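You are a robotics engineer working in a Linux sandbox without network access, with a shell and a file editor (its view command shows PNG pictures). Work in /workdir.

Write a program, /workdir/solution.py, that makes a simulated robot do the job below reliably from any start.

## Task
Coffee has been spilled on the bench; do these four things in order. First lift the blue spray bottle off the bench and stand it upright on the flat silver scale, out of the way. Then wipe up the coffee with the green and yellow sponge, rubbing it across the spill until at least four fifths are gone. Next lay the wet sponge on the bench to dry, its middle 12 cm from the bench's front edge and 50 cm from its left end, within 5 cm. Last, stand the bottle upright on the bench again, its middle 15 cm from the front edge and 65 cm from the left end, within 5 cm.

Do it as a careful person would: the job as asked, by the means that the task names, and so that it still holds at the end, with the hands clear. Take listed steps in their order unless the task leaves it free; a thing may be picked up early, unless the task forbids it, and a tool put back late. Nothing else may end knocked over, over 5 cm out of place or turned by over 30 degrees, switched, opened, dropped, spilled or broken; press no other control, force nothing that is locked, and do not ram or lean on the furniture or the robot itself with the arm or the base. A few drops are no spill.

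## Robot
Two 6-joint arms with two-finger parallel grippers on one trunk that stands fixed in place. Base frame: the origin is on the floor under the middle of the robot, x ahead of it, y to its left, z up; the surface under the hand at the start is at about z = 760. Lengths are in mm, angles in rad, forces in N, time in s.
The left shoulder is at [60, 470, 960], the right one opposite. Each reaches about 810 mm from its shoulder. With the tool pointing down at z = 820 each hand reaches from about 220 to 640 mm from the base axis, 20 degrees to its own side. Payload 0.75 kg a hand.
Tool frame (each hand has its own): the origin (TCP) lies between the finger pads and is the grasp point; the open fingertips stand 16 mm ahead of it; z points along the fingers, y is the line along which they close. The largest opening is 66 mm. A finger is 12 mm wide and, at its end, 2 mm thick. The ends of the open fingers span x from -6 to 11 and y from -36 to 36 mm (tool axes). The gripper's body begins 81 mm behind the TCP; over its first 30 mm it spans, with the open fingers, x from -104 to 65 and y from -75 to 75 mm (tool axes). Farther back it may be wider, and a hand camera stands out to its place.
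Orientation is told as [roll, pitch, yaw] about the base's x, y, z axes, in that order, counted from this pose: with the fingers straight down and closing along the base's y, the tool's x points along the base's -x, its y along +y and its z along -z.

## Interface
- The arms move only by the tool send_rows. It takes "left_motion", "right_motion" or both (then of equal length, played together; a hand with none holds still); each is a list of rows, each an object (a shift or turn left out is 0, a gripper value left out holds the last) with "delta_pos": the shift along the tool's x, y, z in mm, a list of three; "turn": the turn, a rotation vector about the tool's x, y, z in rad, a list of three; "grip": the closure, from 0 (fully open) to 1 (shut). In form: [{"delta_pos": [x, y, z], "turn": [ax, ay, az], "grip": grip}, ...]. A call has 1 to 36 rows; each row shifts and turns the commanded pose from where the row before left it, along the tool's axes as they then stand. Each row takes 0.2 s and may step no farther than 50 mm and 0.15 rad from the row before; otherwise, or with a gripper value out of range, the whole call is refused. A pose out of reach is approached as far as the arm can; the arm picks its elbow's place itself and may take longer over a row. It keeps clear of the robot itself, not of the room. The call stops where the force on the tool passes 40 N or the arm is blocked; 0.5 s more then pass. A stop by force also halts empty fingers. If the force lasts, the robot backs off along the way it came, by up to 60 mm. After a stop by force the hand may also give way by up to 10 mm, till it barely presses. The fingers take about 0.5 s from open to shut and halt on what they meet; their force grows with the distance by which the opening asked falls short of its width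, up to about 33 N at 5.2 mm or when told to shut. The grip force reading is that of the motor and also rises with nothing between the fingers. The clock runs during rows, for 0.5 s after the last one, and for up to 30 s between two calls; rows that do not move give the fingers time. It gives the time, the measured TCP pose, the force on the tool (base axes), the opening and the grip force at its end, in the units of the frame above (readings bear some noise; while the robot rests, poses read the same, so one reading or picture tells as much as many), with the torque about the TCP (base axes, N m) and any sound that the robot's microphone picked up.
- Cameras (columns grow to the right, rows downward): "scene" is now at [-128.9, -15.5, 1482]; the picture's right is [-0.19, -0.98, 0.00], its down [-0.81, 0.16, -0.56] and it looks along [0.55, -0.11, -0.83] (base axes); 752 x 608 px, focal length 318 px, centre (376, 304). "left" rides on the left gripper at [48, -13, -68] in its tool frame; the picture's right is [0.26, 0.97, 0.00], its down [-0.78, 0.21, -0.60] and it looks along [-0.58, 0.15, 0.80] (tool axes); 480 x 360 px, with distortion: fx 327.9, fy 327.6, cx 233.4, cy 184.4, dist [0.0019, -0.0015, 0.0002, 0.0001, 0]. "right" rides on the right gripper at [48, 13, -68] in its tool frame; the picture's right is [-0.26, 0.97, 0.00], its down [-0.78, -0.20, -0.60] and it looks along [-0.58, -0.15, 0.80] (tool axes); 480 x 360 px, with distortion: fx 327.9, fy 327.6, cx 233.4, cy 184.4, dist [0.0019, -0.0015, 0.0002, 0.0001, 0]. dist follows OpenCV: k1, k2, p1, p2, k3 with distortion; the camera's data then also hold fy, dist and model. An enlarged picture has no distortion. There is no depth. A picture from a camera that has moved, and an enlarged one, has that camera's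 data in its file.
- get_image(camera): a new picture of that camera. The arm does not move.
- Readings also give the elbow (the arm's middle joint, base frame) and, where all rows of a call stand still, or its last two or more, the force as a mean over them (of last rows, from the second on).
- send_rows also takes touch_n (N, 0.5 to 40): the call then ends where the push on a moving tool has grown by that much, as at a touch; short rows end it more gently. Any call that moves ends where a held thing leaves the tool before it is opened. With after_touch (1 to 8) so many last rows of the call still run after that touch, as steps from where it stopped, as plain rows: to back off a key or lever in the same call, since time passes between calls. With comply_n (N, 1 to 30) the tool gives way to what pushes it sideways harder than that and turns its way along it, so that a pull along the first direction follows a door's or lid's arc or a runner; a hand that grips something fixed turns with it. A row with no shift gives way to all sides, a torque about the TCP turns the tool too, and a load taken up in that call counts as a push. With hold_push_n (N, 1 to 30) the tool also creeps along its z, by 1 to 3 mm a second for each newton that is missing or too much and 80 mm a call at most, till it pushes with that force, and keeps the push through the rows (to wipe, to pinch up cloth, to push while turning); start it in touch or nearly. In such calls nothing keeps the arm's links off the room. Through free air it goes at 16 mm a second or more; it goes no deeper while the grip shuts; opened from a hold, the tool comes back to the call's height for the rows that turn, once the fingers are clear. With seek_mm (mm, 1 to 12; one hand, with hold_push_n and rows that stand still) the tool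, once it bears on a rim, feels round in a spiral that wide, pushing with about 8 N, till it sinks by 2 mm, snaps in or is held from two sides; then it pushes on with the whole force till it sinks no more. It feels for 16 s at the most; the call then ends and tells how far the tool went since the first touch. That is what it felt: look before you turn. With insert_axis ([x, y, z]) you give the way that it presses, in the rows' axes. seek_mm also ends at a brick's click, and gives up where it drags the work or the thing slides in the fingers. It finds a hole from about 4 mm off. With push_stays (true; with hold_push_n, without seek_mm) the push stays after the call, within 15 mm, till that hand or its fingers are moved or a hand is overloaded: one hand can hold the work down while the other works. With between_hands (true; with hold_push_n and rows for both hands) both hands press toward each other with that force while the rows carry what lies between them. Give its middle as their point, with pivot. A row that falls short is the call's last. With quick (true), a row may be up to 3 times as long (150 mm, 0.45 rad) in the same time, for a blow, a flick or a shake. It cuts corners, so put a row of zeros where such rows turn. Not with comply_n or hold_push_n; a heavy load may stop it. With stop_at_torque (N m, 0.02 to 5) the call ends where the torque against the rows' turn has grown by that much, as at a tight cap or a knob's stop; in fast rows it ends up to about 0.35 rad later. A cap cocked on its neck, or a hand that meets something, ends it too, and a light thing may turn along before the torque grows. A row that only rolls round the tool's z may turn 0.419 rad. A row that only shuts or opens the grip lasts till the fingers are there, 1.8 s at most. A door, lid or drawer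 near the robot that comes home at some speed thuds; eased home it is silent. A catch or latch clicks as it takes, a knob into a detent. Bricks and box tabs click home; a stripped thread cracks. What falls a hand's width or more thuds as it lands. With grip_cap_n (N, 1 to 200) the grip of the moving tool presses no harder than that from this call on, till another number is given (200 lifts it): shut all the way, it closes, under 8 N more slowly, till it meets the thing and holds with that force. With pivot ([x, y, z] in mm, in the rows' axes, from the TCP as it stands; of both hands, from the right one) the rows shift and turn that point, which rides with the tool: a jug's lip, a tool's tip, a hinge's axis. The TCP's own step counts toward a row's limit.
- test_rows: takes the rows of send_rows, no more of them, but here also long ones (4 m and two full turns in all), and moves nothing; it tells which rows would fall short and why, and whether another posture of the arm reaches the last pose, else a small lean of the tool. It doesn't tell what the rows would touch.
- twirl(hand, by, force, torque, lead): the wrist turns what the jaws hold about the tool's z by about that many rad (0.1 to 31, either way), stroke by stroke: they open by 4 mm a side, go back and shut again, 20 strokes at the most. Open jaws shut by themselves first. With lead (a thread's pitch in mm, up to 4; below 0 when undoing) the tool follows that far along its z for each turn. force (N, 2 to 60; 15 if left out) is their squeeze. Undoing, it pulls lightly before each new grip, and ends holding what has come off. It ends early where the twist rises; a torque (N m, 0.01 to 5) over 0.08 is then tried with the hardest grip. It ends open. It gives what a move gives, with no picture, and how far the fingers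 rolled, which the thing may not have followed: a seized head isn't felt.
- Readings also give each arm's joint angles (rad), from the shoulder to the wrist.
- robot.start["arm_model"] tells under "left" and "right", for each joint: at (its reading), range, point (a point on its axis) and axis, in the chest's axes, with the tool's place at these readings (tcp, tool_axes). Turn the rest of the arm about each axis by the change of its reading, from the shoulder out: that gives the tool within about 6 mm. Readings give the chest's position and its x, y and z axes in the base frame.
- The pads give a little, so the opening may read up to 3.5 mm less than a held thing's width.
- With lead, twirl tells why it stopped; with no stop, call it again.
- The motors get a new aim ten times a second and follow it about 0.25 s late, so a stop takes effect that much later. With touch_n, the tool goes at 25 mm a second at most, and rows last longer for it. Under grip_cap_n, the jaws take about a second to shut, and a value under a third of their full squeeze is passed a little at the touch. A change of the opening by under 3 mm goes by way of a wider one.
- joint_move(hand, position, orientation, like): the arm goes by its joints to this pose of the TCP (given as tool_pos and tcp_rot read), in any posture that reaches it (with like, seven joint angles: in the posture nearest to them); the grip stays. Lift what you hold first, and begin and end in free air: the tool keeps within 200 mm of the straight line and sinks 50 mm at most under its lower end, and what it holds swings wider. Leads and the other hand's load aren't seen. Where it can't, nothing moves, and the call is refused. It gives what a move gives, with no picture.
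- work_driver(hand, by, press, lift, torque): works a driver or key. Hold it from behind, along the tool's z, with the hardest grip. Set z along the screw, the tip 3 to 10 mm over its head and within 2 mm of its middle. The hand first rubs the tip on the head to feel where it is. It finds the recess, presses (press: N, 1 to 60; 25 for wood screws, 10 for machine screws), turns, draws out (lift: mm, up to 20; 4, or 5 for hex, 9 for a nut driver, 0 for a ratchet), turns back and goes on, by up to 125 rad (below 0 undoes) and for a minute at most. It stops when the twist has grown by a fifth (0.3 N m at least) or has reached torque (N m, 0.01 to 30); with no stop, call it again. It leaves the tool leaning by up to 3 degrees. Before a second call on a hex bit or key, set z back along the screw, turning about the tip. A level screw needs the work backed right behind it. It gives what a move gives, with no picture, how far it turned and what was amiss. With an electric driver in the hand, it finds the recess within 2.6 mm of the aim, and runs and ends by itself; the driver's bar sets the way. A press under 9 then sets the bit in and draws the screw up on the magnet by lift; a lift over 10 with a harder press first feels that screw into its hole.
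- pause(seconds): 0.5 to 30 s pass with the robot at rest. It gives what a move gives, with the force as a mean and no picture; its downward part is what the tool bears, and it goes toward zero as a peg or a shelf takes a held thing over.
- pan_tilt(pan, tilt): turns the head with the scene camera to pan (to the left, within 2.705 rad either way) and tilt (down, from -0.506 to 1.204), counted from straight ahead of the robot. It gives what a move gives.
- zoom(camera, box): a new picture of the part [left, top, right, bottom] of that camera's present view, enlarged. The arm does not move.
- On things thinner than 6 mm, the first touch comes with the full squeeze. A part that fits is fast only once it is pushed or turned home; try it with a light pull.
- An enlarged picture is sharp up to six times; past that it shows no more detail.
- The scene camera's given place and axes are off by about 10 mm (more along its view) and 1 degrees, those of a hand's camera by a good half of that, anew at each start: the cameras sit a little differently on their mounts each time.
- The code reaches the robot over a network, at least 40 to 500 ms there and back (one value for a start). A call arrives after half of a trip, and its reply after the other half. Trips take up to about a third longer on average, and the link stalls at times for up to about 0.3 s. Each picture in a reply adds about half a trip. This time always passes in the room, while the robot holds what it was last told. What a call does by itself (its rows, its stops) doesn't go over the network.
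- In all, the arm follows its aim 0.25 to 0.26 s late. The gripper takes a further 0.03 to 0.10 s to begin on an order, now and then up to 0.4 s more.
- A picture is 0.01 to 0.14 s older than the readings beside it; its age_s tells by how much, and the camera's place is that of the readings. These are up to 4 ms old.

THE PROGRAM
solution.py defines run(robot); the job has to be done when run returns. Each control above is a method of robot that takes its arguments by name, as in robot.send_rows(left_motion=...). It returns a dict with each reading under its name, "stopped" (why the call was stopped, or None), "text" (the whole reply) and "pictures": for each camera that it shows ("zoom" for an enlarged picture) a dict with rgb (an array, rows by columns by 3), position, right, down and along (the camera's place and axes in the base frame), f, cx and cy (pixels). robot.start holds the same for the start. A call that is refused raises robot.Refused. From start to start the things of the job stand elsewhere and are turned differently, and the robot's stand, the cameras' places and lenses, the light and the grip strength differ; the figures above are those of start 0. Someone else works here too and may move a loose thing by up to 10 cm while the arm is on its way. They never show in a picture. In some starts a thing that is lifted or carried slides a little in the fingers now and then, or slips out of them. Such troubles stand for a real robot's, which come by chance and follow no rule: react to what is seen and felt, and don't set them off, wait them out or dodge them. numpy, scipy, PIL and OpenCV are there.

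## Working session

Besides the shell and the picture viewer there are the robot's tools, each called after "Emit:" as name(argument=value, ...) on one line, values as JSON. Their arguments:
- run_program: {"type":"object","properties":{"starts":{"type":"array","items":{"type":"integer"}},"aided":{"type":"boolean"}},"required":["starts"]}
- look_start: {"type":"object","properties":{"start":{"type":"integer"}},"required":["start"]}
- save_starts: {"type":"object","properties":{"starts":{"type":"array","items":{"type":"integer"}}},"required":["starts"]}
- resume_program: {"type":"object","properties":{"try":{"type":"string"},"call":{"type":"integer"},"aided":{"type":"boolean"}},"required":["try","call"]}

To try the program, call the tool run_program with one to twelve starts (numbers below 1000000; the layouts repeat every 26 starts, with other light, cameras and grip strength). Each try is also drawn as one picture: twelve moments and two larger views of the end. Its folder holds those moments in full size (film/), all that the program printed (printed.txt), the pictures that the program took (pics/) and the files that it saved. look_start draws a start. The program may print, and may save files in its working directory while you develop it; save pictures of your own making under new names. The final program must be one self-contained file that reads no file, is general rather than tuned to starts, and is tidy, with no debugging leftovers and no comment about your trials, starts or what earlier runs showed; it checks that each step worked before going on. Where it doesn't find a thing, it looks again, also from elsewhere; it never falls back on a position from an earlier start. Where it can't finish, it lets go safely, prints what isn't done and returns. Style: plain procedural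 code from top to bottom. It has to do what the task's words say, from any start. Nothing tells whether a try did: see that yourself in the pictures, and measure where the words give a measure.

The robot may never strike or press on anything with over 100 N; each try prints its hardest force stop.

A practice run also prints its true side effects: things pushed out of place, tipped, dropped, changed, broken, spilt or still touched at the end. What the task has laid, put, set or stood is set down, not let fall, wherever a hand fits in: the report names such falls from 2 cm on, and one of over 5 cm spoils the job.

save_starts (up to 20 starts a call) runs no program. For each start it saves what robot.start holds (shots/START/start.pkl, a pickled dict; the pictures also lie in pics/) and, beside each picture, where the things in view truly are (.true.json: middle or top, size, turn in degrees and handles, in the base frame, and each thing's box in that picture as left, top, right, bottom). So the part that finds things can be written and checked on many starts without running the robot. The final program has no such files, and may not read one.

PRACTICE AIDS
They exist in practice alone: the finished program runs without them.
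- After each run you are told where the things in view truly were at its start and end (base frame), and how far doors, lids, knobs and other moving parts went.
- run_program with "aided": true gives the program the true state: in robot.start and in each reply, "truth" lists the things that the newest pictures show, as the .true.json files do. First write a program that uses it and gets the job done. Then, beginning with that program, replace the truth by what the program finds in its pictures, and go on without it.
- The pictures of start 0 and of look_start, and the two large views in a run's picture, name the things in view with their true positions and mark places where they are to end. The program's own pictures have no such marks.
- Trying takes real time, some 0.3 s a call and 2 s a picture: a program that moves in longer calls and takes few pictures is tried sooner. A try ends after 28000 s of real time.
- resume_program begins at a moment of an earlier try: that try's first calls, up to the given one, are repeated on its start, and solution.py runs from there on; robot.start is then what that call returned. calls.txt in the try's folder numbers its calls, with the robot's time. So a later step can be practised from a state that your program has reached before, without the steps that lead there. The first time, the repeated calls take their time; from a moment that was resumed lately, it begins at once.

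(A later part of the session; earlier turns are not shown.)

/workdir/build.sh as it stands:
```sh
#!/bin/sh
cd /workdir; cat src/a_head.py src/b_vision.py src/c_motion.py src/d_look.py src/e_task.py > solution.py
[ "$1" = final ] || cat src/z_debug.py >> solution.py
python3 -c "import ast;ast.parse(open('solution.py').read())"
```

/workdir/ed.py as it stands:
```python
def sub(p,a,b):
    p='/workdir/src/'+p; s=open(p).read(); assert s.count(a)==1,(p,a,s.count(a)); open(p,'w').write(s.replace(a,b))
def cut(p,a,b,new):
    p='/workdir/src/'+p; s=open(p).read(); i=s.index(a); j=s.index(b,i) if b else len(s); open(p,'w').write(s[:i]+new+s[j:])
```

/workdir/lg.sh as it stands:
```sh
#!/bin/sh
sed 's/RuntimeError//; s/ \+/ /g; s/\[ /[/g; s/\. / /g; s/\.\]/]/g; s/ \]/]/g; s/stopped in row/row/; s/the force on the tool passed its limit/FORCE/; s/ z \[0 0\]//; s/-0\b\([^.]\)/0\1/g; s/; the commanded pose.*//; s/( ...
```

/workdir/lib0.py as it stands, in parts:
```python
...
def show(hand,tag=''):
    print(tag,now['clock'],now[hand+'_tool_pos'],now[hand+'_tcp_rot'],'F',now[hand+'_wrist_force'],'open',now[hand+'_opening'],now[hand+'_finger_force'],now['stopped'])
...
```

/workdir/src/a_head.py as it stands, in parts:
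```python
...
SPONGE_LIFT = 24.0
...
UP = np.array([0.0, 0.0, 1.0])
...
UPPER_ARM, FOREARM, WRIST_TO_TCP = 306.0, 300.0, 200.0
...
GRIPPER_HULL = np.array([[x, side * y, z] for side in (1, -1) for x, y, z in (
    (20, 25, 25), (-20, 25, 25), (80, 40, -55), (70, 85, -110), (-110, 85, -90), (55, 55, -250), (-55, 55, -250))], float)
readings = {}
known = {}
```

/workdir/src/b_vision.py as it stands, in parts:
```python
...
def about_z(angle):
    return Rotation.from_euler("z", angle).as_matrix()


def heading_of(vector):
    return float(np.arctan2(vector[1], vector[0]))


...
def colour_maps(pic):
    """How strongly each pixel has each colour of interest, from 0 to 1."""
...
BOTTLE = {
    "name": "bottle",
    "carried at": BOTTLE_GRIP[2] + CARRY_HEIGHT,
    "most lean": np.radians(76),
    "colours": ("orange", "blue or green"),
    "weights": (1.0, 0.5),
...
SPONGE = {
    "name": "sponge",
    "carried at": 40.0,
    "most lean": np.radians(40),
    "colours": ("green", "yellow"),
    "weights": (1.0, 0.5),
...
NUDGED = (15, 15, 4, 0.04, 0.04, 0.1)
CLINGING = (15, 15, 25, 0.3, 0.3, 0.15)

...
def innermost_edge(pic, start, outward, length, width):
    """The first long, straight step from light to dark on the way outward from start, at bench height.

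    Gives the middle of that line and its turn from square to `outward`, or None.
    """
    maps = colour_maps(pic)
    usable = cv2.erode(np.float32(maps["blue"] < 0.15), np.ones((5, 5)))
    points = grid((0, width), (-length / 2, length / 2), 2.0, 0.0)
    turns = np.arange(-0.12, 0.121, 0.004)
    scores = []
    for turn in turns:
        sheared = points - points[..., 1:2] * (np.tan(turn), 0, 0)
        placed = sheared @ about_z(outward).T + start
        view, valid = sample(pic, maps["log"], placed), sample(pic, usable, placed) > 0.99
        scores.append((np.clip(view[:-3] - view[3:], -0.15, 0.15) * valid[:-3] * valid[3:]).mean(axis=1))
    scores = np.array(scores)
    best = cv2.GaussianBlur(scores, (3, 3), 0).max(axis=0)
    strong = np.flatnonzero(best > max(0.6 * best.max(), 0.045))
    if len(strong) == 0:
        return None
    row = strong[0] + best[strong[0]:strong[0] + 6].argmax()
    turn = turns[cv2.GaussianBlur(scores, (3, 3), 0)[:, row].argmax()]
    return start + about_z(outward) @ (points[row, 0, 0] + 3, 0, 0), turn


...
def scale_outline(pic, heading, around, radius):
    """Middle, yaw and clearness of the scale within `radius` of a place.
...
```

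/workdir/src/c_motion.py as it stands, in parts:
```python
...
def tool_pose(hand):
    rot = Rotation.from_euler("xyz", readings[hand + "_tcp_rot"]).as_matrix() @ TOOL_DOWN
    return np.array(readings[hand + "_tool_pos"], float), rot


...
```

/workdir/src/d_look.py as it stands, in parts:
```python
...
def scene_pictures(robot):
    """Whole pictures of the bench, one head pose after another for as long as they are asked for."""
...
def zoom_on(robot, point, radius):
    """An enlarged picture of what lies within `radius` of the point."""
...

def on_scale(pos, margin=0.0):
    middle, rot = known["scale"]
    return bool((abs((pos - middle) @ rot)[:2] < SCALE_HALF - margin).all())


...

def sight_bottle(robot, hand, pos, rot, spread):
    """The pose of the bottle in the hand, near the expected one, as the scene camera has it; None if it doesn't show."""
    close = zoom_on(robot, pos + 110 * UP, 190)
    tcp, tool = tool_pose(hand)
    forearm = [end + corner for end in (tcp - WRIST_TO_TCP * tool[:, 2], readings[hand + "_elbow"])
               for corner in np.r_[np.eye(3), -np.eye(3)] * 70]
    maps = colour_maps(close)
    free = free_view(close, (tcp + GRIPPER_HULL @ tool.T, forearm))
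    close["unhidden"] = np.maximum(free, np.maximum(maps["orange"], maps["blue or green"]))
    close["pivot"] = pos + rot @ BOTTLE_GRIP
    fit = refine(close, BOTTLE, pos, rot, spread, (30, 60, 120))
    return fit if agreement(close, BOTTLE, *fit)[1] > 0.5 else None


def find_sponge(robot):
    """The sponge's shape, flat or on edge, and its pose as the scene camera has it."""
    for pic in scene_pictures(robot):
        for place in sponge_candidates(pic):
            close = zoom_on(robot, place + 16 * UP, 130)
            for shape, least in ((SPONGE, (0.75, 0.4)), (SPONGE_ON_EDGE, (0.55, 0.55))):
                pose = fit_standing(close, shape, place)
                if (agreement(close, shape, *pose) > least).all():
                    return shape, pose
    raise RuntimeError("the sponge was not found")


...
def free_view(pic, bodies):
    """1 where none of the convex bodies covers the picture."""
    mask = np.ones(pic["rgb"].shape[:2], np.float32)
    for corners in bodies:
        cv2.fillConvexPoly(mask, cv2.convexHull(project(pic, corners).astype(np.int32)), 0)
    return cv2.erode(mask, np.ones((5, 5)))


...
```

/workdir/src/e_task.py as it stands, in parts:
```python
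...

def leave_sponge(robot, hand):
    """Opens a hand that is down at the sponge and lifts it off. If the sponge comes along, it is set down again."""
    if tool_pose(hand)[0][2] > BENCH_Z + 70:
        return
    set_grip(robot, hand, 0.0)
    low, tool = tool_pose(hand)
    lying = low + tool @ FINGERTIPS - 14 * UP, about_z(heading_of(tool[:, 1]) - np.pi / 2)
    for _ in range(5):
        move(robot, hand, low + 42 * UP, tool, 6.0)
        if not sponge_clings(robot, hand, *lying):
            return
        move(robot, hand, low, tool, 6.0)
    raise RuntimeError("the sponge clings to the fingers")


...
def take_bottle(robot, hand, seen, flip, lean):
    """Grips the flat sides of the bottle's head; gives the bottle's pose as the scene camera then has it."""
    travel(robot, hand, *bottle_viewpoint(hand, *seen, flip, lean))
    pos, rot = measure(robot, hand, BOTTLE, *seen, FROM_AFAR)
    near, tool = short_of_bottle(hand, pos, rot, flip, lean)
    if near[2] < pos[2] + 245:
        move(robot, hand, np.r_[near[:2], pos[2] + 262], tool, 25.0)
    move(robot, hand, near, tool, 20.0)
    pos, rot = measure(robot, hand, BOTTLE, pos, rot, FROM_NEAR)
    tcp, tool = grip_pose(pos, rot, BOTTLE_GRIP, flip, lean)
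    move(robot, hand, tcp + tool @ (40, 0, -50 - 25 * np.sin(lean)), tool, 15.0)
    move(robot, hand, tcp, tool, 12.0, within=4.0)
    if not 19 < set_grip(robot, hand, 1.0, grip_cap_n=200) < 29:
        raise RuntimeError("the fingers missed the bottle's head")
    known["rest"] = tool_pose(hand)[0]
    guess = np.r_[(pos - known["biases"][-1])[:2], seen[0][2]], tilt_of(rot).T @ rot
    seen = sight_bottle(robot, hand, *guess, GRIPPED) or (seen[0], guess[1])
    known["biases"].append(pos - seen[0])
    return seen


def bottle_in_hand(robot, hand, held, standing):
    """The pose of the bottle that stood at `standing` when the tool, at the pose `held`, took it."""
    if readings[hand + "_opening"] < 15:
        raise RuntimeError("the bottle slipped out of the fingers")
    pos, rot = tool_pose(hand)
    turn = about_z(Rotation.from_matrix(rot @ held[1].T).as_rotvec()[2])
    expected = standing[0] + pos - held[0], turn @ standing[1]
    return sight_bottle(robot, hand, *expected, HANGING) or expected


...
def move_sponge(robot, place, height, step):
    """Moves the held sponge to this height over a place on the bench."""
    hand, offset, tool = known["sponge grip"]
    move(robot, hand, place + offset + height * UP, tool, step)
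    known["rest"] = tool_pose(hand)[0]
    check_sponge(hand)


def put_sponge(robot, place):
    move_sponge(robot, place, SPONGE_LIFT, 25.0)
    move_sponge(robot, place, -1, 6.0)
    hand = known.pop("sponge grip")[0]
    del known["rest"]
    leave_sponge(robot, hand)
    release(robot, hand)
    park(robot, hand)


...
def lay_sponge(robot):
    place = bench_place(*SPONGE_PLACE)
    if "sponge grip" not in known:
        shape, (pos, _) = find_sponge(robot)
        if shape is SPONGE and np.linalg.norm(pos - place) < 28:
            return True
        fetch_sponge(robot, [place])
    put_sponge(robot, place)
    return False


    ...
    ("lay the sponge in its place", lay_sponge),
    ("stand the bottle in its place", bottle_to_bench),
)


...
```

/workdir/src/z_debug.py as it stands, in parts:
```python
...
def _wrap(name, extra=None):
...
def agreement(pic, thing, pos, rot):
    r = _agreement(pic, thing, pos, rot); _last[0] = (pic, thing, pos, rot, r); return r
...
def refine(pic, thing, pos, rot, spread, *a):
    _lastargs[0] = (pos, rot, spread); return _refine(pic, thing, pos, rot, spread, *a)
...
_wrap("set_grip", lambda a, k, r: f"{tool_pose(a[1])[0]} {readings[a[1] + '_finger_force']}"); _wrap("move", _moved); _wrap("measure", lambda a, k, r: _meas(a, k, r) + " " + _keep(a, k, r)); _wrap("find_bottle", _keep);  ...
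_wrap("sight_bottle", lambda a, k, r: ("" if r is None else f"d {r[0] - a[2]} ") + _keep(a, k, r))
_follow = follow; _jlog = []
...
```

```bash
cd /workdir && python3 - <<'EOF'
from ed import *
sub('b_vision.py', "(points[row, 0, 0] + 3, 0, 0), turn", "(points[row, 0, 0], 0, 0), turn")
sub('b_vision.py', "CLINGING = (", "PINCHED = (20, 20, 4, 0, 0, 0.1)\nCLINGING = (")
cut('d_look.py', 'def sight_bottle', 'def find_sponge', '''def sight(robot, hand, thing, pos, rot, spread):
    """The pose of the thing in the hand, near the expected one, as the scene camera has it; None if it doesn't show."""
    tcp, tool = tool_pose(hand)
    close = zoom_on(robot, np.r_[pos[:2], (pos[2] + tcp[2]) / 2], 190)
    forearm = [end + corner for end in (tcp - WRIST_TO_TCP * tool[:, 2], readings[hand + "_elbow"])
               for corner in np.r_[np.eye(3), -np.eye(3)] * 70]
    free = free_view(close, (tcp + GRIPPER_HULL @ tool.T, forearm))
    close["unhidden"] = np.max([free] + [colour_maps(close)[name] for name in thing["colours"]], axis=0)
    close["pivot"] = np.r_[pos[:2], tcp[2]]
    fit = refine(close, thing, pos, rot, spread, (30, 60, 120))
    return fit if agreement(close, thing, *fit).max() > 0.55 else None


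''')
sub('d_look.py', '''def on_scale(pos''', '''def scale_has_moved(robot):
    """Whether the scale shows clearly in another place than the known one."""
    former, rot = known["scale"]
    middle, _, clearness = scale_outline(next(scene_pictures(robot)), heading_of(rot[:, 0]), former, 120)
    return clearness > 0.75 and np.linalg.norm(middle - former) > 30


def on_scale(pos''')
sub('e_task.py', "sight_bottle(robot, hand, *guess", "sight(robot, hand, BOTTLE, *guess")
sub('e_task.py', "sight_bottle(robot, hand, *expected", "sight(robot, hand, BOTTLE, *expected")
sub('e_task.py', '''tool, 20.0)
    known["rest"] = tool_pose(hand)[0]
''', '''tool, 20.0)
    if on_scale(place) and scale_has_moved(robot):
        raise RuntimeError("the scale has been moved")
    known["rest"] = tool_pose(hand)[0]
''')
cut('e_task.py', 'def put_sponge', '    leave_sponge(robot, hand)\n    release', '''def put_sponge(robot, place):
    """Lays the held sponge on the place, allowing for how it is seen to sit in the fingers, and parks the hand."""
    move_sponge(robot, place, SPONGE_LIFT, 25.0)
    hand, offset, tool = known["sponge grip"]
    expected = tool_pose(hand)[0] - offset - 4 * UP, about_z(heading_of(tool[:, 1]) - np.pi / 2)
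    seen = sight(robot, hand, SPONGE, *expected, PINCHED) or expected
    move_sponge(robot, place - np.r_[(seen[0] - expected[0])[:2], 0], -1, 6.0)
    del known["sponge grip"], known["rest"]
''')
sub('e_task.py', '''    ("stand the bottle in its place", bottle_to_bench),
''', '''    ("stand the bottle in its place", bottle_to_bench),
    ("see that the sponge is still in its place", lay_sponge),
''')
sub('e_task.py', "np.linalg.norm(pos - place) < 28", "np.linalg.norm(pos - place) < 25")
sub('z_debug.py', '''_wrap("sight_bottle", lambda a, k, r: ("" if r is None else f"d {r[0] - a[2]} ")''', '''_wrap("scale_outline"); _wrap("sight", lambda a, k, r: ("" if r is None else f"d {r[0] - a[3]} ")''')
EOF
sed -i "s/^sight_bottle = .*/sight = lambda r, h, thing, *a: W[thing['name']]; scale_has_moved = lambda r: False/" mock.py; ./build.sh; sed -n '/^def take_bottle/,/^def roll_in_pose/p' src/e_task.py | head -75
```

```text
def take_bottle(robot, hand, seen, flip, lean):
    """Grips the flat sides of the bottle's head; gives the bottle's pose as the scene camera then has it."""
    travel(robot, hand, *bottle_viewpoint(hand, *seen, flip, lean))
    pos, rot = measure(robot, hand, BOTTLE, *seen, FROM_AFAR)
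    near, tool = short_of_bottle(hand, pos, rot, flip, lean)
    if near[2] < pos[2] + 245:
        move(robot, hand, np.r_[near[:2], pos[2] + 262], tool, 25.0)
    move(robot, hand, near, tool, 20.0)
    pos, rot = measure(robot, hand, BOTTLE, pos, rot, FROM_NEAR)
    tcp, tool = grip_pose(pos, rot, BOTTLE_GRIP, flip, lean)
    move(robot, hand, tcp + tool @ (40, 0, -50 - 25 * np.sin(lean)), tool, 15.0)
    move(robot, hand, tcp, tool, 12.0, within=4.0)
    if not 19 < set_grip(robot, hand, 1.0, grip_cap_n=200) < 29:
        raise RuntimeError("the fingers missed the bottle's head")
    known["rest"] = tool_pose(hand)[0]
    guess = np.r_[(pos - known["biases"][-1])[:2], seen[0][2]], tilt_of(rot).T @ rot
    seen = sight(robot, hand, BOTTLE, *guess, GRIPPED) or (seen[0], guess[1])
    known["biases"].append(pos - seen[0])
    return seen


def bottle_in_hand(robot, hand, held, standing):
    """The pose of the bottle that stood at `standing` when the tool, at the pose `held`, took it."""
    if readings[hand + "_opening"] < 15:
        raise RuntimeError("the bottle slipped out of the fingers")
    pos, rot = tool_pose(hand)
    turn = about_z(Rotation.from_matrix(rot @ held[1].T).as_rotvec()[2])
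    expected = standing[0] + pos - held[0], turn @ standing[1]
    return sight(robot, hand, BOTTLE, *expected, HANGING) or expected


def carry_bottle(robot, seen, place):
    """Takes the bottle and stands it on the place (both as the scene camera has them), or for a start beside the scale."""
    middle, rot = known["scale"]
    beside = np.r_[middle[:2], BENCH_Z] + rot @ (33, np.copysign(SCALE_HALF[1] + 63, seen[0][1] + place[1] - 2 * middle[1]), 0)
    (hand, flip, lean, final), place = plan_carry(BOTTLE, *seen, [place], beside)
    standing = take_bottle(robot, hand, seen, flip, lean)
    held = tool_pose(hand)
    rise = BENCH_Z + CARRY_HEIGHT - standing[0][2]
    move(robot, hand, held[0] + 12 * UP, held[1], 10.0)
    move(robot, hand, held[0] + rise * UP, held[1], 10.0, within=5.0)
    if bottle_in_hand(robot, hand, held, standing)[0][2] < BENCH_Z + CARRY_HEIGHT - 16:
        raise RuntimeError("the bottle slid in the fingers")

    tool = about_z(wrap(final - heading_of(standing[1][:, 0]) - flip)) @ held[1]
    move(robot, hand, held[0] + np.r_[(place - standing[0])[:2], rise], tool, 20.0)
    if on_scale(place) and scale_has_moved(robot):
        raise RuntimeError("the scale has been moved")
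    known["rest"] = tool_pose(hand)[0]
    pos, rot = bottle_in_hand(robot, hand, held, standing)
    if rot[2, 2] < np.cos(0.16):
        tcp, tool = tool_pose(hand)
        move(robot, hand, tcp + max(place[2] + 20 - pos[2], 0) * UP, tilt_of(rot).T @ tool, 10.0)
        pos, rot = bottle_in_hand(robot, hand, held, standing)
    tcp, tool = tool_pose(hand)
    move(robot, hand, tcp + place + 8 * UP - pos, tool, 8.0)
    lower_till_borne(robot, hand, 70)
    del known["rest"]
    release(robot, hand)
    park(robot, hand)


# ---------------------------------------------------------------- the sponge

# The sponge is as wide as the open fingers, so they roll in: one goes down beside it and keeps pushing it
# while the other passes its far edge. Each stage is roll, shift across and height over the pose of the grip.
ROLL_IN = ((0.3, 7.5, 43), (0.3, 7.5, 22), (0.29, -5.0, 22), (0.0, -21.0, 9))


def roll_in_pose(tips, tool, side, stage):
```

Emit:
run_program(starts=[34,46,47,48,49,50,51,33], aided=true)

```text
start 34: the program ran to its end; ended at 207 s after 104 calls; force stops 1, the hardest at 40 N; side effects: none; picture: runs/031_start34/film.png
truly, at the start (base frame, mm): glass cleaner bottle middle [417.0, -135.0, 872.0], turned -65.0 degrees; flat digital scale pan top [378.0, -300.0, 778.0], turned -90.0 degrees; bench sponge middle [340.0, 191.0, 776.0]; bench front top [410.0, -450.0, 760.0], turned -90.0 degrees; glass cleaner bottle trigger middle [405.0, -108.0, 940.0], turned to -0.0 degrees (shut 0.0, open 20.0); flat digital scale middle [360.0, -300.0, 769.0], turned -90.0 degrees; flat digital scale tare button middle [274.0, -355.0, 779.0], slid to -0.0 (shut 0.0, open 2.0); pen middle [525.0, 0.0, 765.0], turned -94.0 degrees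; ink pad middle [528.0, 210.0, 767.0], turned -90.0 degrees; undersize washer middle [519.0, -222.0, 765.0], turned -90.0 degrees; black hex nut middle [520.0, -183.0, 767.0], turned -70.0 degrees; thin hex bolt middle [516.0, -142.0, 768.0], turned -12.0 degrees; count key middle [625.0, 81.0, 804.0], slid to -0.0 (shut 0.0, open 4.0); measure key middle [625.0, 27.0, 804.0], slid to -0.0 (shut 0.0, open 4.0); blue goods tray middle [540.0, -180.0, 771.0], turned -90.0 degrees; add to lot key middle [625.0, -27.0, 804.0], slid to -0.0 (shut 0.0, open 4.0)
truly, at the end (base frame, mm): glass cleaner bottle middle [367.0, -78.0, 872.0], turned -119.0 degrees; flat digital scale pan top [378.0, -300.0, 778.0], turned -90.0 degrees; bench sponge middle [329.0, 58.0, 776.0]; bench front top [410.0, -450.0, 760.0], turned -90.0 degrees; blue dust cloth middle [350.0, 389.0, 764.0], its own corners [[234.0, 493.0, 764.0], [245.0, 276.0, 763.0], [463.0, 287.0, 767.0], [453.0, 502.0, 765.0]], 100% lying open; flat digital scale tare button middle [274.0, -355.0, 779.0], slid to -0.0 (shut 0.0, open 2.0); flat digital scale middle [360.0, -300.0, 769.0], turned -90.0 degrees; old yellow lot card middle [528.0, 420.0, 760.0], its own corners [[493.0, 485.0, 760.0], [487.0, 358.0, 760.0], [563.0, 354.0, 760.0], [569.0, 481.0, 760.0]], 100% lying open; red reject tray middle [594.0, -512.0, 774.0], turned -90.0 degrees; green pass tray middle [594.0, -435.0, 774.0], turned -90.0 degrees; ink pad middle [528.0, 210.0, 767.0], turned -90.0 degrees; white lot card middle [620.0, 380.0, 760.0], turned -86.0 degrees
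truly, parts that move: glass cleaner bottle trigger turns from 0 (shut) to 20 (open) degrees: -0 at the start, -0 to -0 on the way, -0 at the end; flat digital scale tare button slides from 0 (shut) to 2 (open) mm: -0 at the start, -0 to -0 on the way, -0 at the end; count key slides from 0 (shut) to 4 (open) mm: -0 at the start, -0 to -0 on the way, -0 at the end; measure key slides from 0 (shut) to 4 (open) mm: -0 at the start, -0 to -0 on the way, -0 at the end; add to lot key slides from 0 (shut) to 4 (open) mm: -0 at the start, -0 to -0 on the way, -0 at the end; clear lot key slides from 0 (shut) to 4 (open) mm: -0 at the start, -0 to -0 on the way, -0 at the end; field knob turns from -35 (shut) to 35 (open) degrees: -35 at the start, -35 to -35 on the way, -35 at the end; ink pad lid turns from 0 (shut) to 182 (open) degrees: 182 at the start, 182 to 182 on the way, 182 at the end
All four steps are done.

start 46: the program ran to its end; ended at 194 s after 106 calls; force stops 0; side effects: none; picture: runs/031_start46/film.png
truly, at the start (base frame, mm): glass cleaner bottle middle [412.0, -25.0, 872.0], turned 83.0 degrees; flat digital scale pan top [378.0, -200.0, 778.0], turned -90.0 degrees; bench sponge middle [403.0, 132.0, 776.0]; bench front top [410.0, -350.0, 760.0], turned -90.0 degrees; glass cleaner bottle trigger middle [408.0, -56.0, 940.0], turned to -0.0 degrees (shut 0.0, open 20.0); flat digital scale middle [360.0, -200.0, 769.0], turned -90.0 degrees; flat digital scale tare button middle [274.0, -255.0, 779.0], slid to -0.0 (shut 0.0, open 2.0); pen middle [525.0, 100.0, 765.0], turned -94.0 degrees; black hex nut middle [520.0, -83.0, 767.0], turned -70.0 degrees; undersize washer middle [519.0, -122.0, 765.0],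 turned -90.0 degrees; thin hex bolt middle [516.0, -42.0, 768.0], turned -12.0 degrees; blue goods tray middle [540.0, -80.0, 771.0], turned -90.0 degrees; large washer middle [560.0, -120.0, 765.0], turned -90.0 degrees; long hex bolt middle [560.0, -40.0, 769.0], turned 10.0 degrees; measure key middle [625.0, 127.0, 804.0], slid to -0.0 (shut 0.0, open 4.0); ink pad middle [528.0, 310.0, 767.0], turned -90.0 degrees
truly, at the end (base frame, mm): glass cleaner bottle middle [365.0, 25.0, 872.0], turned 73.0 degrees; flat digital scale pan top [378.0, -200.0, 778.0], turned -90.0 degrees; bench sponge middle [333.0, 182.0, 776.0]; bench front top [410.0, -350.0, 760.0], turned -90.0 degrees; blue dust cloth middle [350.0, 489.0, 764.0], its own corners [[234.0, 593.0, 764.0], [245.0, 376.0, 763.0], [463.0, 387.0, 767.0], [453.0, 602.0, 765.0]], 100% lying open; flat digital scale tare button middle [274.0, -255.0, 779.0], slid to -0.0 (shut 0.0, open 2.0); old yellow lot card middle [528.0, 520.0, 760.0], its own corners [[493.0, 585.0, 760.0], [487.0, 459.0, 760.0], [563.0, 455.0, 760.0], [569.0, 581.0, 760.0]], 100% lying open; ink pad middle [528.0, 310.0, 767.0], turned -90.0 degrees; red reject tray middle [594.0, -412.0, 774.0], turned -90.0 degrees; flat digital scale middle [360.0, -200.0, 769.0], turned -90.0 degrees; white lot card middle [620.0, 480.0, 760.0], turned -86.0 degrees; green pass tray middle [594.0, -335.0, 774.0], turned -90.0 degrees; ink pad lid middle [602.0, 310.0, 765.0], turned to 182.0 degrees (shut 0.0, open 182.0)
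truly, parts that move: glass cleaner bottle trigger turns from 0 (shut) to 20 (open) degrees: -0 at the start, -0 to -0 on the way, -0 at the end; flat digital scale tare button slides from 0 (shut) to 2 (open) mm: -0 at the start, -0 to -0 on the way, -0 at the end; measure key slides from 0 (shut) to 4 (open) mm: -0 at the start, -0 to -0 on the way, -0 at the end; add to lot key slides from 0 (shut) to 4 (open) mm: -0 at the start, -0 to -0 on the way, -0 at the end; ink pad lid turns from 0 (shut) to 182 (open) degrees: 182 at the start, 182 to 182 on the way, 182 at the end; clear lot key slides from 0 (shut) to 4 (open) mm: -0 at the start, -0 to -0 on the way, -0 at the end; field knob turns from -35 (shut) to 35 (open) degrees: -35 at the start, -35 to -35 on the way, -35 at the end; count key slides from 0 (shut) to 4 (open) mm: -0 at the start, -0 to -0 on the way, -0 at the end
All four steps are done.

start 47: the program ran to its end; ended at 300 s after 240 calls; force stops 0; side effects: sponge was laid on the spill, not wiped over it; picture: runs/031_start47/film.png
truly, at the start (base frame, mm): glass cleaner bottle middle [410.0, 6.0, 872.0], turned 76.0 degrees; flat digital scale pan top [378.0, -200.0, 778.0], turned -90.0 degrees; bench sponge middle [403.0, 188.0, 776.0]; bench front top [410.0, -350.0, 760.0], turned -90.0 degrees; glass cleaner bottle trigger middle [402.0, -24.0, 940.0], turned to -0.0 degrees (shut 0.0, open 20.0); flat digital scale middle [360.0, -200.0, 769.0], turned -90.0 degrees; flat digital scale tare button middle [274.0, -255.0, 779.0], slid to -0.0 (shut 0.0, open 2.0); pen middle [525.0, 100.0, 765.0], turned -94.0 degrees; ink pad middle [528.0, 310.0, 767.0], turned -90.0 degrees; thin hex bolt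 middle [516.0, -42.0, 768.0], turned -12.0 degrees; measure key middle [625.0, 127.0, 804.0], slid to -0.0 (shut 0.0, open 4.0); count key middle [625.0, 181.0, 804.0], slid to -0.0 (shut 0.0, open 4.0); add to lot key middle [625.0, 73.0, 804.0], slid to -0.0 (shut 0.0, open 4.0); long hex bolt middle [560.0, -40.0, 769.0], turned 10.0 degrees; black hex nut middle [520.0, -83.0, 767.0], turned -70.0 degrees; undersize washer middle [519.0, -122.0, 765.0], turned -90.0 degrees
truly, at the end (base frame, mm): glass cleaner bottle middle [376.0, -196.0, 890.0], turned 88.0 degrees; flat digital scale pan top [378.0, -200.0, 778.0], turned -90.0 degrees; bench sponge middle [403.0, 188.0, 776.0]; bench front top [410.0, -350.0, 760.0], turned -90.0 degrees; glass cleaner bottle trigger middle [375.0, -227.0, 958.0], turned to -0.0 degrees (shut 0.0, open 20.0); blue dust cloth middle [350.0, 489.0, 764.0], its own corners [[234.0, 593.0, 764.0], [245.0, 376.0, 763.0], [463.0, 387.0, 767.0], [453.0, 602.0, 765.0]], 100% lying open; flat digital scale tare button middle [274.0, -255.0, 779.0], slid to -0.0 (shut 0.0, open 2.0); old yellow lot card middle [528.0, 520.0, 760.0], its own corners [[493.0, 585.0, 760.0], [487.0, 459.0, 760.0], [563.0, 455.0, 760.0], [569.0, 581.0, 760.0]], 100% lying open; ink pad middle [528.0, 310.0, 767.0], turned -90.0 degrees; red reject tray middle [594.0, -412.0, 774.0], turned -90.0 degrees; flat digital scale middle [360.0, -200.0, 769.0], turned -90.0 degrees; white lot card middle [620.0, 480.0, 760.0], turned -86.0 degrees; green pass tray middle [594.0, -335.0, 774.0], turned -90.0 degrees; ink pad lid middle [602.0, 310.0, 765.0], turned to 182.0 degrees (shut 0.0, open 182.0)
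truly, parts that move: glass cleaner bottle trigger turns from 0 (shut) to 20 (open) degrees: -0 at the start, -0 to -0 on the way, -0 at the end; flat digital scale tare button slides from 0 (shut) to 2 (open) mm: -0 at the start, -0 to -0 on the way, -0 at the end; measure key slides from 0 (shut) to 4 (open) mm: -0 at the start, -0 to -0 on the way, -0 at the end; count key slides from 0 (shut) to 4 (open) mm: -0 at the start, -0 to -0 on the way, -0 at the end; add to lot key slides from 0 (shut) to 4 (open) mm: -0 at the start, -0 to -0 on the way, -0 at the end; ink pad lid turns from 0 (shut) to 182 (open) degrees: 182 at the start, 182 to 182 on the way, 182 at the end; main switch turns from -22 (shut) to 22 (open) degrees: 22 at the start, 22 to 22 on the way, 22 at the end; back light switch turns from -22 (shut) to 22 (open) degrees: 22 at the start, 22 to 22 on the way, 22 at the end
Starting afresh, as the bottle slid in the fingers
Starting afresh, as the sponge was not found
Starting afresh, as the sponge was not found
Starting afresh, as the sponge was not found
Starting afresh, as the sponge was not found
Starting afresh, as the sponge was not found
Starting afresh, as the sponge was not found
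Starting afresh, as the sponge was not found
Starting afresh, as the sponge was not found
Starting afresh, as the sponge was not found
Starting afresh, as the sponge was not found
Not done: wipe up the coffee; lay the sponge in its place; stand the bottle in its place; see that the sponge

start 48: the program ran to its end; ended at 271 s after 203 calls; force stops 0; side effects: sponge was laid on the spill, not wiped over it; picture: runs/031_start48/film.png
truly, at the start (base frame, mm): glass cleaner bottle middle [420.0, -80.0, 872.0], turned -66.0 degrees; flat digital scale pan top [378.0, -250.0, 778.0], turned -90.0 degrees; bench sponge middle [374.0, 141.0, 776.0]; bench front top [410.0, -400.0, 760.0], turned -90.0 degrees; glass cleaner bottle trigger middle [407.0, -52.0, 940.0], turned to -0.0 degrees (shut 0.0, open 20.0); pen middle [525.0, 50.0, 765.0], turned -94.0 degrees; flat digital scale middle [360.0, -250.0, 769.0], turned -90.0 degrees; flat digital scale tare button middle [274.0, -305.0, 779.0], slid to -0.0 (shut 0.0, open 2.0); measure key middle [625.0, 77.0, 804.0], slid to -0.0 (shut 0.0, open 4.0); thin hex bolt middle [516.0, -92.0, 768.0], turned -12.0 degrees; ink pad middle [528.0, 260.0, 767.0], turned -90.0 degrees; count key middle [625.0, 131.0, 804.0], slid to -0.0 (shut 0.0, open 4.0); add to lot key middle [625.0, 23.0, 804.0], slid to -0.0 (shut 0.0, open 4.0); clear lot key middle [625.0, -31.0, 804.0], slid to -0.0 (shut 0.0, open 4.0); long hex bolt middle [560.0, -90.0, 769.0], turned 10.0 degrees; back light switch middle [675.0, 88.0, 832.0], turned to 22.0 degrees (shut -22.0, open 22.0)
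truly, at the end (base frame, mm): glass cleaner bottle middle [367.0, -235.0, 890.0], turned -74.0 degrees; bench sponge middle [374.0, 141.0, 776.0]; bench front top [410.0, -400.0, 760.0], turned -90.0 degrees; blue dust cloth middle [350.0, 439.0, 764.0], its own corners [[234.0, 543.0, 764.0], [245.0, 326.0, 763.0], [463.0, 337.0, 767.0], [453.0, 552.0, 765.0]], 100% lying open; glass cleaner bottle trigger middle [359.0, -205.0, 958.0], turned to -0.0 degrees (shut 0.0, open 20.0); flat digital scale tare button middle [274.0, -305.0, 779.0], slid to -0.0 (shut 0.0, open 2.0); old yellow lot card middle [528.0, 470.0, 760.0], its own corners [[493.0, 535.0, 760.0], [487.0, 409.0, 760.0], [563.0, 405.0, 760.0], [569.0, 531.0, 760.0]], 100% lying open; flat digital scale middle [360.0, -250.0, 769.0], turned -90.0 degrees; red reject tray middle [594.0, -462.0, 774.0], turned -90.0 degrees; ink pad middle [528.0, 260.0, 767.0], turned -90.0 degrees; green pass tray middle [594.0, -385.0, 774.0], turned -90.0 degrees; white lot card middle [620.0, 430.0, 760.0], turned -86.0 degrees
truly, parts that move: glass cleaner bottle trigger turns from 0 (shut) to 20 (open) degrees: -0 at the start, -0 to -0 on the way, -0 at the end; flat digital scale tare button slides from 0 (shut) to 2 (open) mm: -0 at the start, -0 to -0 on the way, -0 at the end; measure key slides from 0 (shut) to 4 (open) mm: -0 at the start, -0 to -0 on the way, -0 at the end; count key slides from 0 (shut) to 4 (open) mm: -0 at the start, -0 to -0 on the way, -0 at the end; add to lot key slides from 0 (shut) to 4 (open) mm: -0 at the start, -0 to -0 on the way, -0 at the end; clear lot key slides from 0 (shut) to 4 (open) mm: -0 at the start, -0 to -0 on the way, -0 at the end; back light switch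 turns from -22 (shut) to 22 (open) degrees: 22 at the start, 22 to 22 on the way, 22 at the end; main switch turns from -22 (shut) to 22 (open) degrees: 22 at the start, 22 to 22 on the way, 22 at the end
Starting afresh, as no standing bottle was found
Starting afresh, as no standing bottle was found
Starting afresh, as no standing bottle was found
Starting afresh, as no standing bottle was found
Starting afresh, as no standing bottle was found
Starting afresh, as no standing bottle was found
Starting afresh, as no standing bottle was found
Starting afresh, as no standing bottle was found
Starting afresh, as no standing bottle was found
Not done: stand the bottle on the scale; wipe up the coffee; lay the sponge in its place; stand the bottle in

start 49: the program ran to its end; ended at 319 s after 165 calls; force stops 0; side effects: none; picture: runs/031_start49/film.png
truly, at the start (base frame, mm): glass cleaner bottle middle [430.0, -7.0, 872.0], turned -58.0 degrees; flat digital scale pan top [378.0, -200.0, 778.0], turned -90.0 degrees; bench sponge middle [383.0, 290.0, 776.0]; bench front top [410.0, -350.0, 760.0], turned -90.0 degrees; glass cleaner bottle trigger middle [413.0, 19.0, 940.0], turned to -0.0 degrees (shut 0.0, open 20.0); flat digital scale middle [360.0, -200.0, 769.0], turned -90.0 degrees; flat digital scale tare button middle [274.0, -255.0, 779.0], slid to -0.0 (shut 0.0, open 2.0); undersize washer middle [519.0, -122.0, 765.0], turned -90.0 degrees; black hex nut middle [520.0, -83.0, 767.0], turned -70.0 degrees; thin hex bolt middle [516.0, -42.0, 768.0], turned -12.0 degrees; blue goods tray middle [540.0, -80.0, 771.0], turned -90.0 degrees; ink pad middle [528.0, 310.0, 767.0], turned -90.0 degrees; large washer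 middle [560.0, -120.0, 765.0], turned -90.0 degrees; long hex bolt middle [560.0, -40.0, 769.0], turned 10.0 degrees; pen middle [525.0, 100.0, 765.0], turned -94.0 degrees; count key middle [625.0, 181.0, 804.0], slid to -0.0 (shut 0.0, open 4.0)
truly, at the end (base frame, mm): glass cleaner bottle middle [370.0, -14.0, 872.0], turned -106.0 degrees; flat digital scale pan top [378.0, -200.0, 778.0], turned -90.0 degrees; bench sponge middle [346.0, 135.0, 776.0]; bench front top [410.0, -350.0, 760.0], turned -90.0 degrees; blue dust cloth middle [350.0, 489.0, 764.0], its own corners [[234.0, 593.0, 764.0], [245.0, 376.0, 763.0], [463.0, 387.0, 767.0], [453.0, 602.0, 765.0]], 100% lying open; flat digital scale tare button middle [274.0, -255.0, 779.0], slid to -0.0 (shut 0.0, open 2.0); old yellow lot card middle [528.0, 520.0, 760.0], its own corners [[493.0, 585.0, 760.0], [487.0, 459.0, 760.0], [563.0, 455.0, 760.0], [569.0, 581.0, 760.0]], 100% lying open; ink pad middle [528.0, 310.0, 767.0], turned -90.0 degrees; red reject tray middle [594.0, -412.0, 774.0], turned -90.0 degrees; flat digital scale middle [360.0, -200.0, 769.0], turned -90.0 degrees; green pass tray middle [594.0, -335.0, 774.0], turned -90.0 degrees; white lot card middle [620.0, 480.0, 760.0], turned -86.0 degrees; ink pad lid middle [602.0, 310.0, 765.0], turned to 182.0 degrees (shut 0.0, open 182.0)
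truly, parts that move: glass cleaner bottle trigger turns from 0 (shut) to 20 (open) degrees: -0 at the start, -0 to -0 on the way, -0 at the end; flat digital scale tare button slides from 0 (shut) to 2 (open) mm: -0 at the start, -0 to -0 on the way, -0 at the end; count key slides from 0 (shut) to 4 (open) mm: -0 at the start, -0 to -0 on the way, -0 at the end; ink pad lid turns from 0 (shut) to 182 (open) degrees: 182 at the start, 182 to 182 on the way, 182 at the end; measure key slides from 0 (shut) to 4 (open) mm: -0 at the start, -0 to -0 on the way, -0 at the end; add to lot key slides from 0 (shut) to 4 (open) mm: -0 at the start, -0 to -0 on the way, -0 at the end; back light switch turns from -22 (shut) to 22 (open) degrees: 22 at the start, 22 to 22 on the way, 22 at the end; main switch turns from -22 (shut) to 22 (open) degrees: 22 at the start, 22 to 22 on the way, 22 at the end
All four steps are done.

start 50: the program ran to its end; ended at 216 s after 106 calls; force stops 0; side effects: none; picture: runs/031_start50/film.png
truly, at the start (base frame, mm): glass cleaner bottle middle [411.0, -5.0, 872.0], turned -89.0 degrees; flat digital scale pan top [378.0, -200.0, 778.0], turned -90.0 degrees; bench sponge middle [322.0, 187.0, 776.0]; bench front top [410.0, -350.0, 760.0], turned -90.0 degrees; glass cleaner bottle trigger middle [410.0, 26.0, 940.0], turned to -0.0 degrees (shut 0.0, open 20.0); flat digital scale middle [360.0, -200.0, 769.0], turned -90.0 degrees; flat digital scale tare button middle [274.0, -255.0, 779.0], slid to -0.0 (shut 0.0, open 2.0); undersize washer middle [519.0, -122.0, 765.0], turned -90.0 degrees; black hex nut middle [520.0, -83.0, 767.0], turned -70.0 degrees; pen middle [525.0, 100.0, 765.0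], turned -94.0 degrees; blue goods tray middle [540.0, -80.0, 771.0], turned -90.0 degrees; large washer middle [560.0, -120.0, 765.0], turned -90.0 degrees; long hex bolt middle [560.0, -40.0, 769.0], turned 10.0 degrees; ink pad middle [528.0, 310.0, 767.0], turned -90.0 degrees; measure key middle [625.0, 127.0, 804.0], slid to -0.0 (shut 0.0, open 4.0); count key middle [625.0, 181.0, 804.0], slid to -0.0 (shut 0.0, open 4.0)
truly, at the end (base frame, mm): glass cleaner bottle middle [371.0, -12.0, 872.0], turned -104.0 degrees; flat digital scale pan top [378.0, -200.0, 778.0], turned -90.0 degrees; bench sponge middle [339.0, 132.0, 776.0]; bench front top [410.0, -350.0, 760.0], turned -90.0 degrees; blue dust cloth middle [350.0, 489.0, 764.0], its own corners [[234.0, 593.0, 764.0], [245.0, 376.0, 763.0], [463.0, 387.0, 767.0], [453.0, 602.0, 765.0]], 100% lying open; flat digital scale tare button middle [274.0, -255.0, 779.0], slid to -0.0 (shut 0.0, open 2.0); old yellow lot card middle [528.0, 520.0, 760.0], its own corners [[493.0, 585.0, 760.0], [487.0, 458.0, 760.0], [563.0, 454.0, 760.0], [569.0, 581.0, 760.0]], 100% lying open; ink pad middle [528.0, 310.0, 767.0], turned -90.0 degrees; red reject tray middle [594.0, -412.0, 774.0], turned -90.0 degrees; flat digital scale middle [360.0, -200.0, 769.0], turned -90.0 degrees; green pass tray middle [594.0, -335.0, 774.0], turned -90.0 degrees; white lot card middle [620.0, 480.0, 760.0], turned -86.0 degrees
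truly, parts that move: glass cleaner bottle trigger turns from 0 (shut) to 20 (open) degrees: -0 at the start, -0 to -0 on the way, -0 at the end; flat digital scale tare button slides from 0 (shut) to 2 (open) mm: -0 at the start, -0 to -0 on the way, -0 at the end; measure key slides from 0 (shut) to 4 (open) mm: -0 at the start, -0 to -0 on the way, -0 at the end; count key slides from 0 (shut) to 4 (open) mm: -0 at the start, -0 to -0 on the way, -0 at the end; ink pad lid turns from 0 (shut) to 182 (open) degrees: 182 at the start, 182 to 182 on the way, 182 at the end; clear lot key slides from 0 (shut) to 4 (open) mm: -0 at the start, -0 to -0 on the way, -0 at the end; add to lot key slides from 0 (shut) to 4 (open) mm: -0 at the start, -0 to -0 on the way, -0 at the end; top lamp switch turns from -22 (shut) to 22 (open) degrees: 22 at the start, 22 to 22 on the way, 22 at the end
All four steps are done.

start 51: the program ran to its end; ended at 246 s after 136 calls; force stops 0; side effects: none; picture: runs/031_start51/film.png
truly, at the start (base frame, mm): glass cleaner bottle middle [443.0, 30.0, 872.0], turned 83.0 degrees; flat digital scale pan top [378.0, -150.0, 778.0], turned -90.0 degrees; bench sponge middle [349.0, 166.0, 776.0]; bench front top [410.0, -300.0, 760.0], turned -90.0 degrees; glass cleaner bottle trigger middle [439.0, -1.0, 940.0], turned to -0.0 degrees (shut 0.0, open 20.0); flat digital scale middle [360.0, -150.0, 769.0], turned -90.0 degrees; flat digital scale tare button middle [274.0, -205.0, 779.0], slid to -0.0 (shut 0.0, open 2.0); pen middle [525.0, 150.0, 765.0], turned -94.0 degrees; black hex nut middle [520.0, -33.0, 767.0], turned -70.0 degrees; undersize washer middle [519.0, -72.0, 765.0], turned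 -90.0 degrees; thin hex bolt middle [516.0, 8.0, 768.0], turned -12.0 degrees; blue goods tray middle [540.0, -30.0, 771.0], turned -90.0 degrees; large washer middle [560.0, -70.0, 765.0], turned -90.0 degrees; measure key middle [625.0, 177.0, 804.0], slid to -0.0 (shut 0.0, open 4.0); long hex bolt middle [560.0, 10.0, 769.0], turned 10.0 degrees; count key middle [625.0, 231.0, 804.0], slid to -0.0 (shut 0.0, open 4.0)
truly, at the end (base frame, mm): glass cleaner bottle middle [370.0, 43.0, 872.0], turned 60.0 degrees; flat digital scale pan top [378.0, -150.0, 778.0], turned -90.0 degrees; bench sponge middle [343.0, 198.0, 776.0]; bench front top [410.0, -300.0, 760.0], turned -90.0 degrees; blue dust cloth middle [350.0, 539.0, 764.0], its own corners [[234.0, 643.0, 764.0], [245.0, 426.0, 763.0], [463.0, 437.0, 767.0], [453.0, 652.0, 765.0]], 100% lying open; ink pad middle [528.0, 360.0, 767.0], turned -90.0 degrees; old yellow lot card middle [528.0, 570.0, 760.0], its own corners [[493.0, 635.0, 760.0], [487.0, 509.0, 760.0], [563.0, 505.0, 760.0], [569.0, 631.0, 760.0]], 100% lying open; flat digital scale tare button middle [274.0, -205.0, 779.0], slid to -0.0 (shut 0.0, open 2.0); ink pad lid middle [602.0, 360.0, 765.0], turned to 182.0 degrees (shut 0.0, open 182.0); red reject tray middle [594.0, -362.0, 774.0], turned -90.0 degrees; white lot card middle [620.0, 530.0, 760.0], turned -86.0 degrees
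truly, parts that move: glass cleaner bottle trigger turns from 0 (shut) to 20 (open) degrees: -0 at the start, -0 to -0 on the way, -0 at the end; flat digital scale tare button slides from 0 (shut) to 2 (open) mm: -0 at the start, -0 to -0 on the way, -0 at the end; measure key slides from 0 (shut) to 4 (open) mm: -0 at the start, -0 to -0 on the way, -0 at the end; count key slides from 0 (shut) to 4 (open) mm: -0 at the start, -0 to -0 on the way, -0 at the end; clear lot key slides from 0 (shut) to 4 (open) mm: -0 at the start, -0 to -0 on the way, -0 at the end; ink pad lid turns from 0 (shut) to 182 (open) degrees: 182 at the start, 182 to 182 on the way, 182 at the end; add to lot key slides from 0 (shut) to 4 (open) mm: -0 at the start, -0 to -0 on the way, -0 at the end; top lamp switch turns from -22 (shut) to 22 (open) degrees: 22 at the start, 22 to 22 on the way, 22 at the end
All four steps are done.

start 33: the program ran to its end; ended at 213 s after 103 calls; force stops 0; side effects: none; picture: runs/031_start33/film.png
truly, at the start (base frame, mm): glass cleaner bottle middle [429.0, -122.0, 872.0], turned 9.0 degrees; flat digital scale pan top [378.0, -300.0, 778.0], turned -90.0 degrees; bench sponge middle [369.0, 91.0, 776.0]; bench front top [410.0, -450.0, 760.0], turned -90.0 degrees; glass cleaner bottle trigger middle [398.0, -127.0, 940.0], turned to -0.0 degrees (shut 0.0, open 20.0); flat digital scale middle [360.0, -300.0, 769.0], turned -90.0 degrees; flat digital scale tare button middle [274.0, -355.0, 779.0], slid to -0.0 (shut 0.0, open 2.0); pen middle [525.0, 0.0, 765.0], turned -94.0 degrees; ink pad middle [528.0, 210.0, 767.0], turned -90.0 degrees; undersize washer middle [519.0, -222.0, 765.0], turned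 -90.0 degrees; black hex nut middle [520.0, -183.0, 767.0], turned -70.0 degrees; thin hex bolt middle [516.0, -142.0, 768.0], turned -12.0 degrees; count key middle [625.0, 81.0, 804.0], slid to -0.0 (shut 0.0, open 4.0); measure key middle [625.0, 27.0, 804.0], slid to -0.0 (shut 0.0, open 4.0); blue goods tray middle [540.0, -180.0, 771.0], turned -90.0 degrees; large washer middle [560.0, -220.0, 765.0], turned -90.0 degrees
truly, at the end (base frame, mm): glass cleaner bottle middle [370.0, -111.0, 872.0], turned 44.0 degrees; flat digital scale pan top [378.0, -300.0, 778.0], turned -90.0 degrees; bench sponge middle [341.0, 43.0, 776.0]; bench front top [410.0, -450.0, 760.0], turned -90.0 degrees; blue dust cloth middle [350.0, 389.0, 764.0], its own corners [[234.0, 493.0, 764.0], [245.0, 276.0, 763.0], [463.0, 287.0, 767.0], [453.0, 502.0, 765.0]], 100% lying open; flat digital scale tare button middle [274.0, -355.0, 779.0], slid to -0.0 (shut 0.0, open 2.0); flat digital scale middle [360.0, -300.0, 769.0], turned -90.0 degrees; old yellow lot card middle [528.0, 420.0, 760.0], its own corners [[493.0, 485.0, 760.0], [487.0, 358.0, 760.0], [563.0, 354.0, 760.0], [569.0, 481.0, 760.0]], 100% lying open; glass cleaner bottle trigger middle [348.0, -132.0, 940.0], turned to -0.0 degrees (shut 0.0, open 20.0); red reject tray middle [594.0, -512.0, 774.0], turned -90.0 degrees; green pass tray middle [594.0, -435.0, 774.0], turned -90.0 degrees; white lot card middle [620.0, 380.0, 760.0], turned -86.0 degrees; ink pad middle [528.0, 210.0, 767.0], turned -90.0 degrees
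truly, parts that move: glass cleaner bottle trigger turns from 0 (shut) to 20 (open) degrees: -0 at the start, -0 to -0 on the way, -0 at the end; flat digital scale tare button slides from 0 (shut) to 2 (open) mm: -0 at the start, -0 to -0 on the way, -0 at the end; count key slides from 0 (shut) to 4 (open) mm: -0 at the start, -0 to -0 on the way, -0 at the end; measure key slides from 0 (shut) to 4 (open) mm: -0 at the start, -0 to -0 on the way, -0 at the end; clear lot key slides from 0 (shut) to 4 (open) mm: -0 at the start, -0 to -0 on the way, -0 at the end; add to lot key slides from 0 (shut) to 4 (open) mm: -0 at the start, -0 to -0 on the way, -0 at the end; field knob turns from -35 (shut) to 35 (open) degrees: -35 at the start, -35 to -35 on the way, -35 at the end; top lamp switch turns from -22 (shut) to 22 (open) degrees: 22 at the start, 22 to 22 on the way, 22 at the end
All four steps are done.
```

```bash
cd /workdir; ./lg.sh 031_start47 | grep "find_sponge\|find_bottle" | head -5 | cut -c1-140; ./lg.sh 031_start48 | grep "find_bottle" | head -3 | cut -c1-140; ls runs/031_start47/pics | grep -v json | sed -n 20,45p | tr '\n' ' '; echo; ls runs/031_start48/pics | grep -v json | sed -n 1,30p | tr '\n' ' '
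```

```text
[15.2 c9] find_bottle -> ([443.3 35.3 760], <yaw -98.1>) fit0 q [89 90] err [32.1 20.8 0.5]
[63.5 c35] find_bottle -> ([445.1 20.7 760], <yaw -93.8>) fit5 q [86 88] err [32.5 20.2 0.5]
[109.2 c61] find_bottle -> ([405.6 -179.3 778], <yaw -89.4>) fit11 q [84 85] err [29.6 8.2 0.5]
[126.0 c80] find_sponge RAISED ('the sponge was not found') fit12 q [94 0] 
[144.7 c97] find_sponge RAISED ('the sponge was not found') fit13 q [93 0] 
[14.3 c8] find_bottle -> ([432.1 -84.5 760], <yaw 115.1>) fit0 q [81 77] err [8.5 3.2 0.5]
[84.0 c51] find_bottle RAISED ('no standing bottle was found') fit6 q [0 89] 
[104.9 c70] find_bottle RAISED ('no standing bottle was found') fit7 q [0 90] 
062_zoom.png 073_scene.png 074_scene.png 075_zoom.png 076_scene.png 077_zoom.png 078_zoom.png 079_scene.png 080_zoom.png 081_zoom.png 082_zoom.png 084_scene.png 085_zoom.png 086_zoom.png 087_zoom.png 088_zoom.png 089_zoom.png 092_scene.png 093_zoom.png 094_zoom.png 095_zoom.png 096_zoom.png 098_scene.png 099_zoom.png 100_zoom.png 101_zoom.png 
000_left.png 000_right.png 000_scene.png 007_scene.png 008_scene.png 009_scene.png 010_zoom.png 013_right.png 017_right.png 022_zoom.png 026_zoom.png 029_scene.png 030_zoom.png 044_scene.png 045_scene.png 046_zoom.png 047_zoom.png 048_zoom.png 049_zoom.png 052_scene.png 053_zoom.png 054_zoom.png 055_zoom.png 056_zoom.png 059_scene.png 060_zoom.png 061_zoom.png 062_zoom.png 063_zoom.png 066_scene.png 
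```

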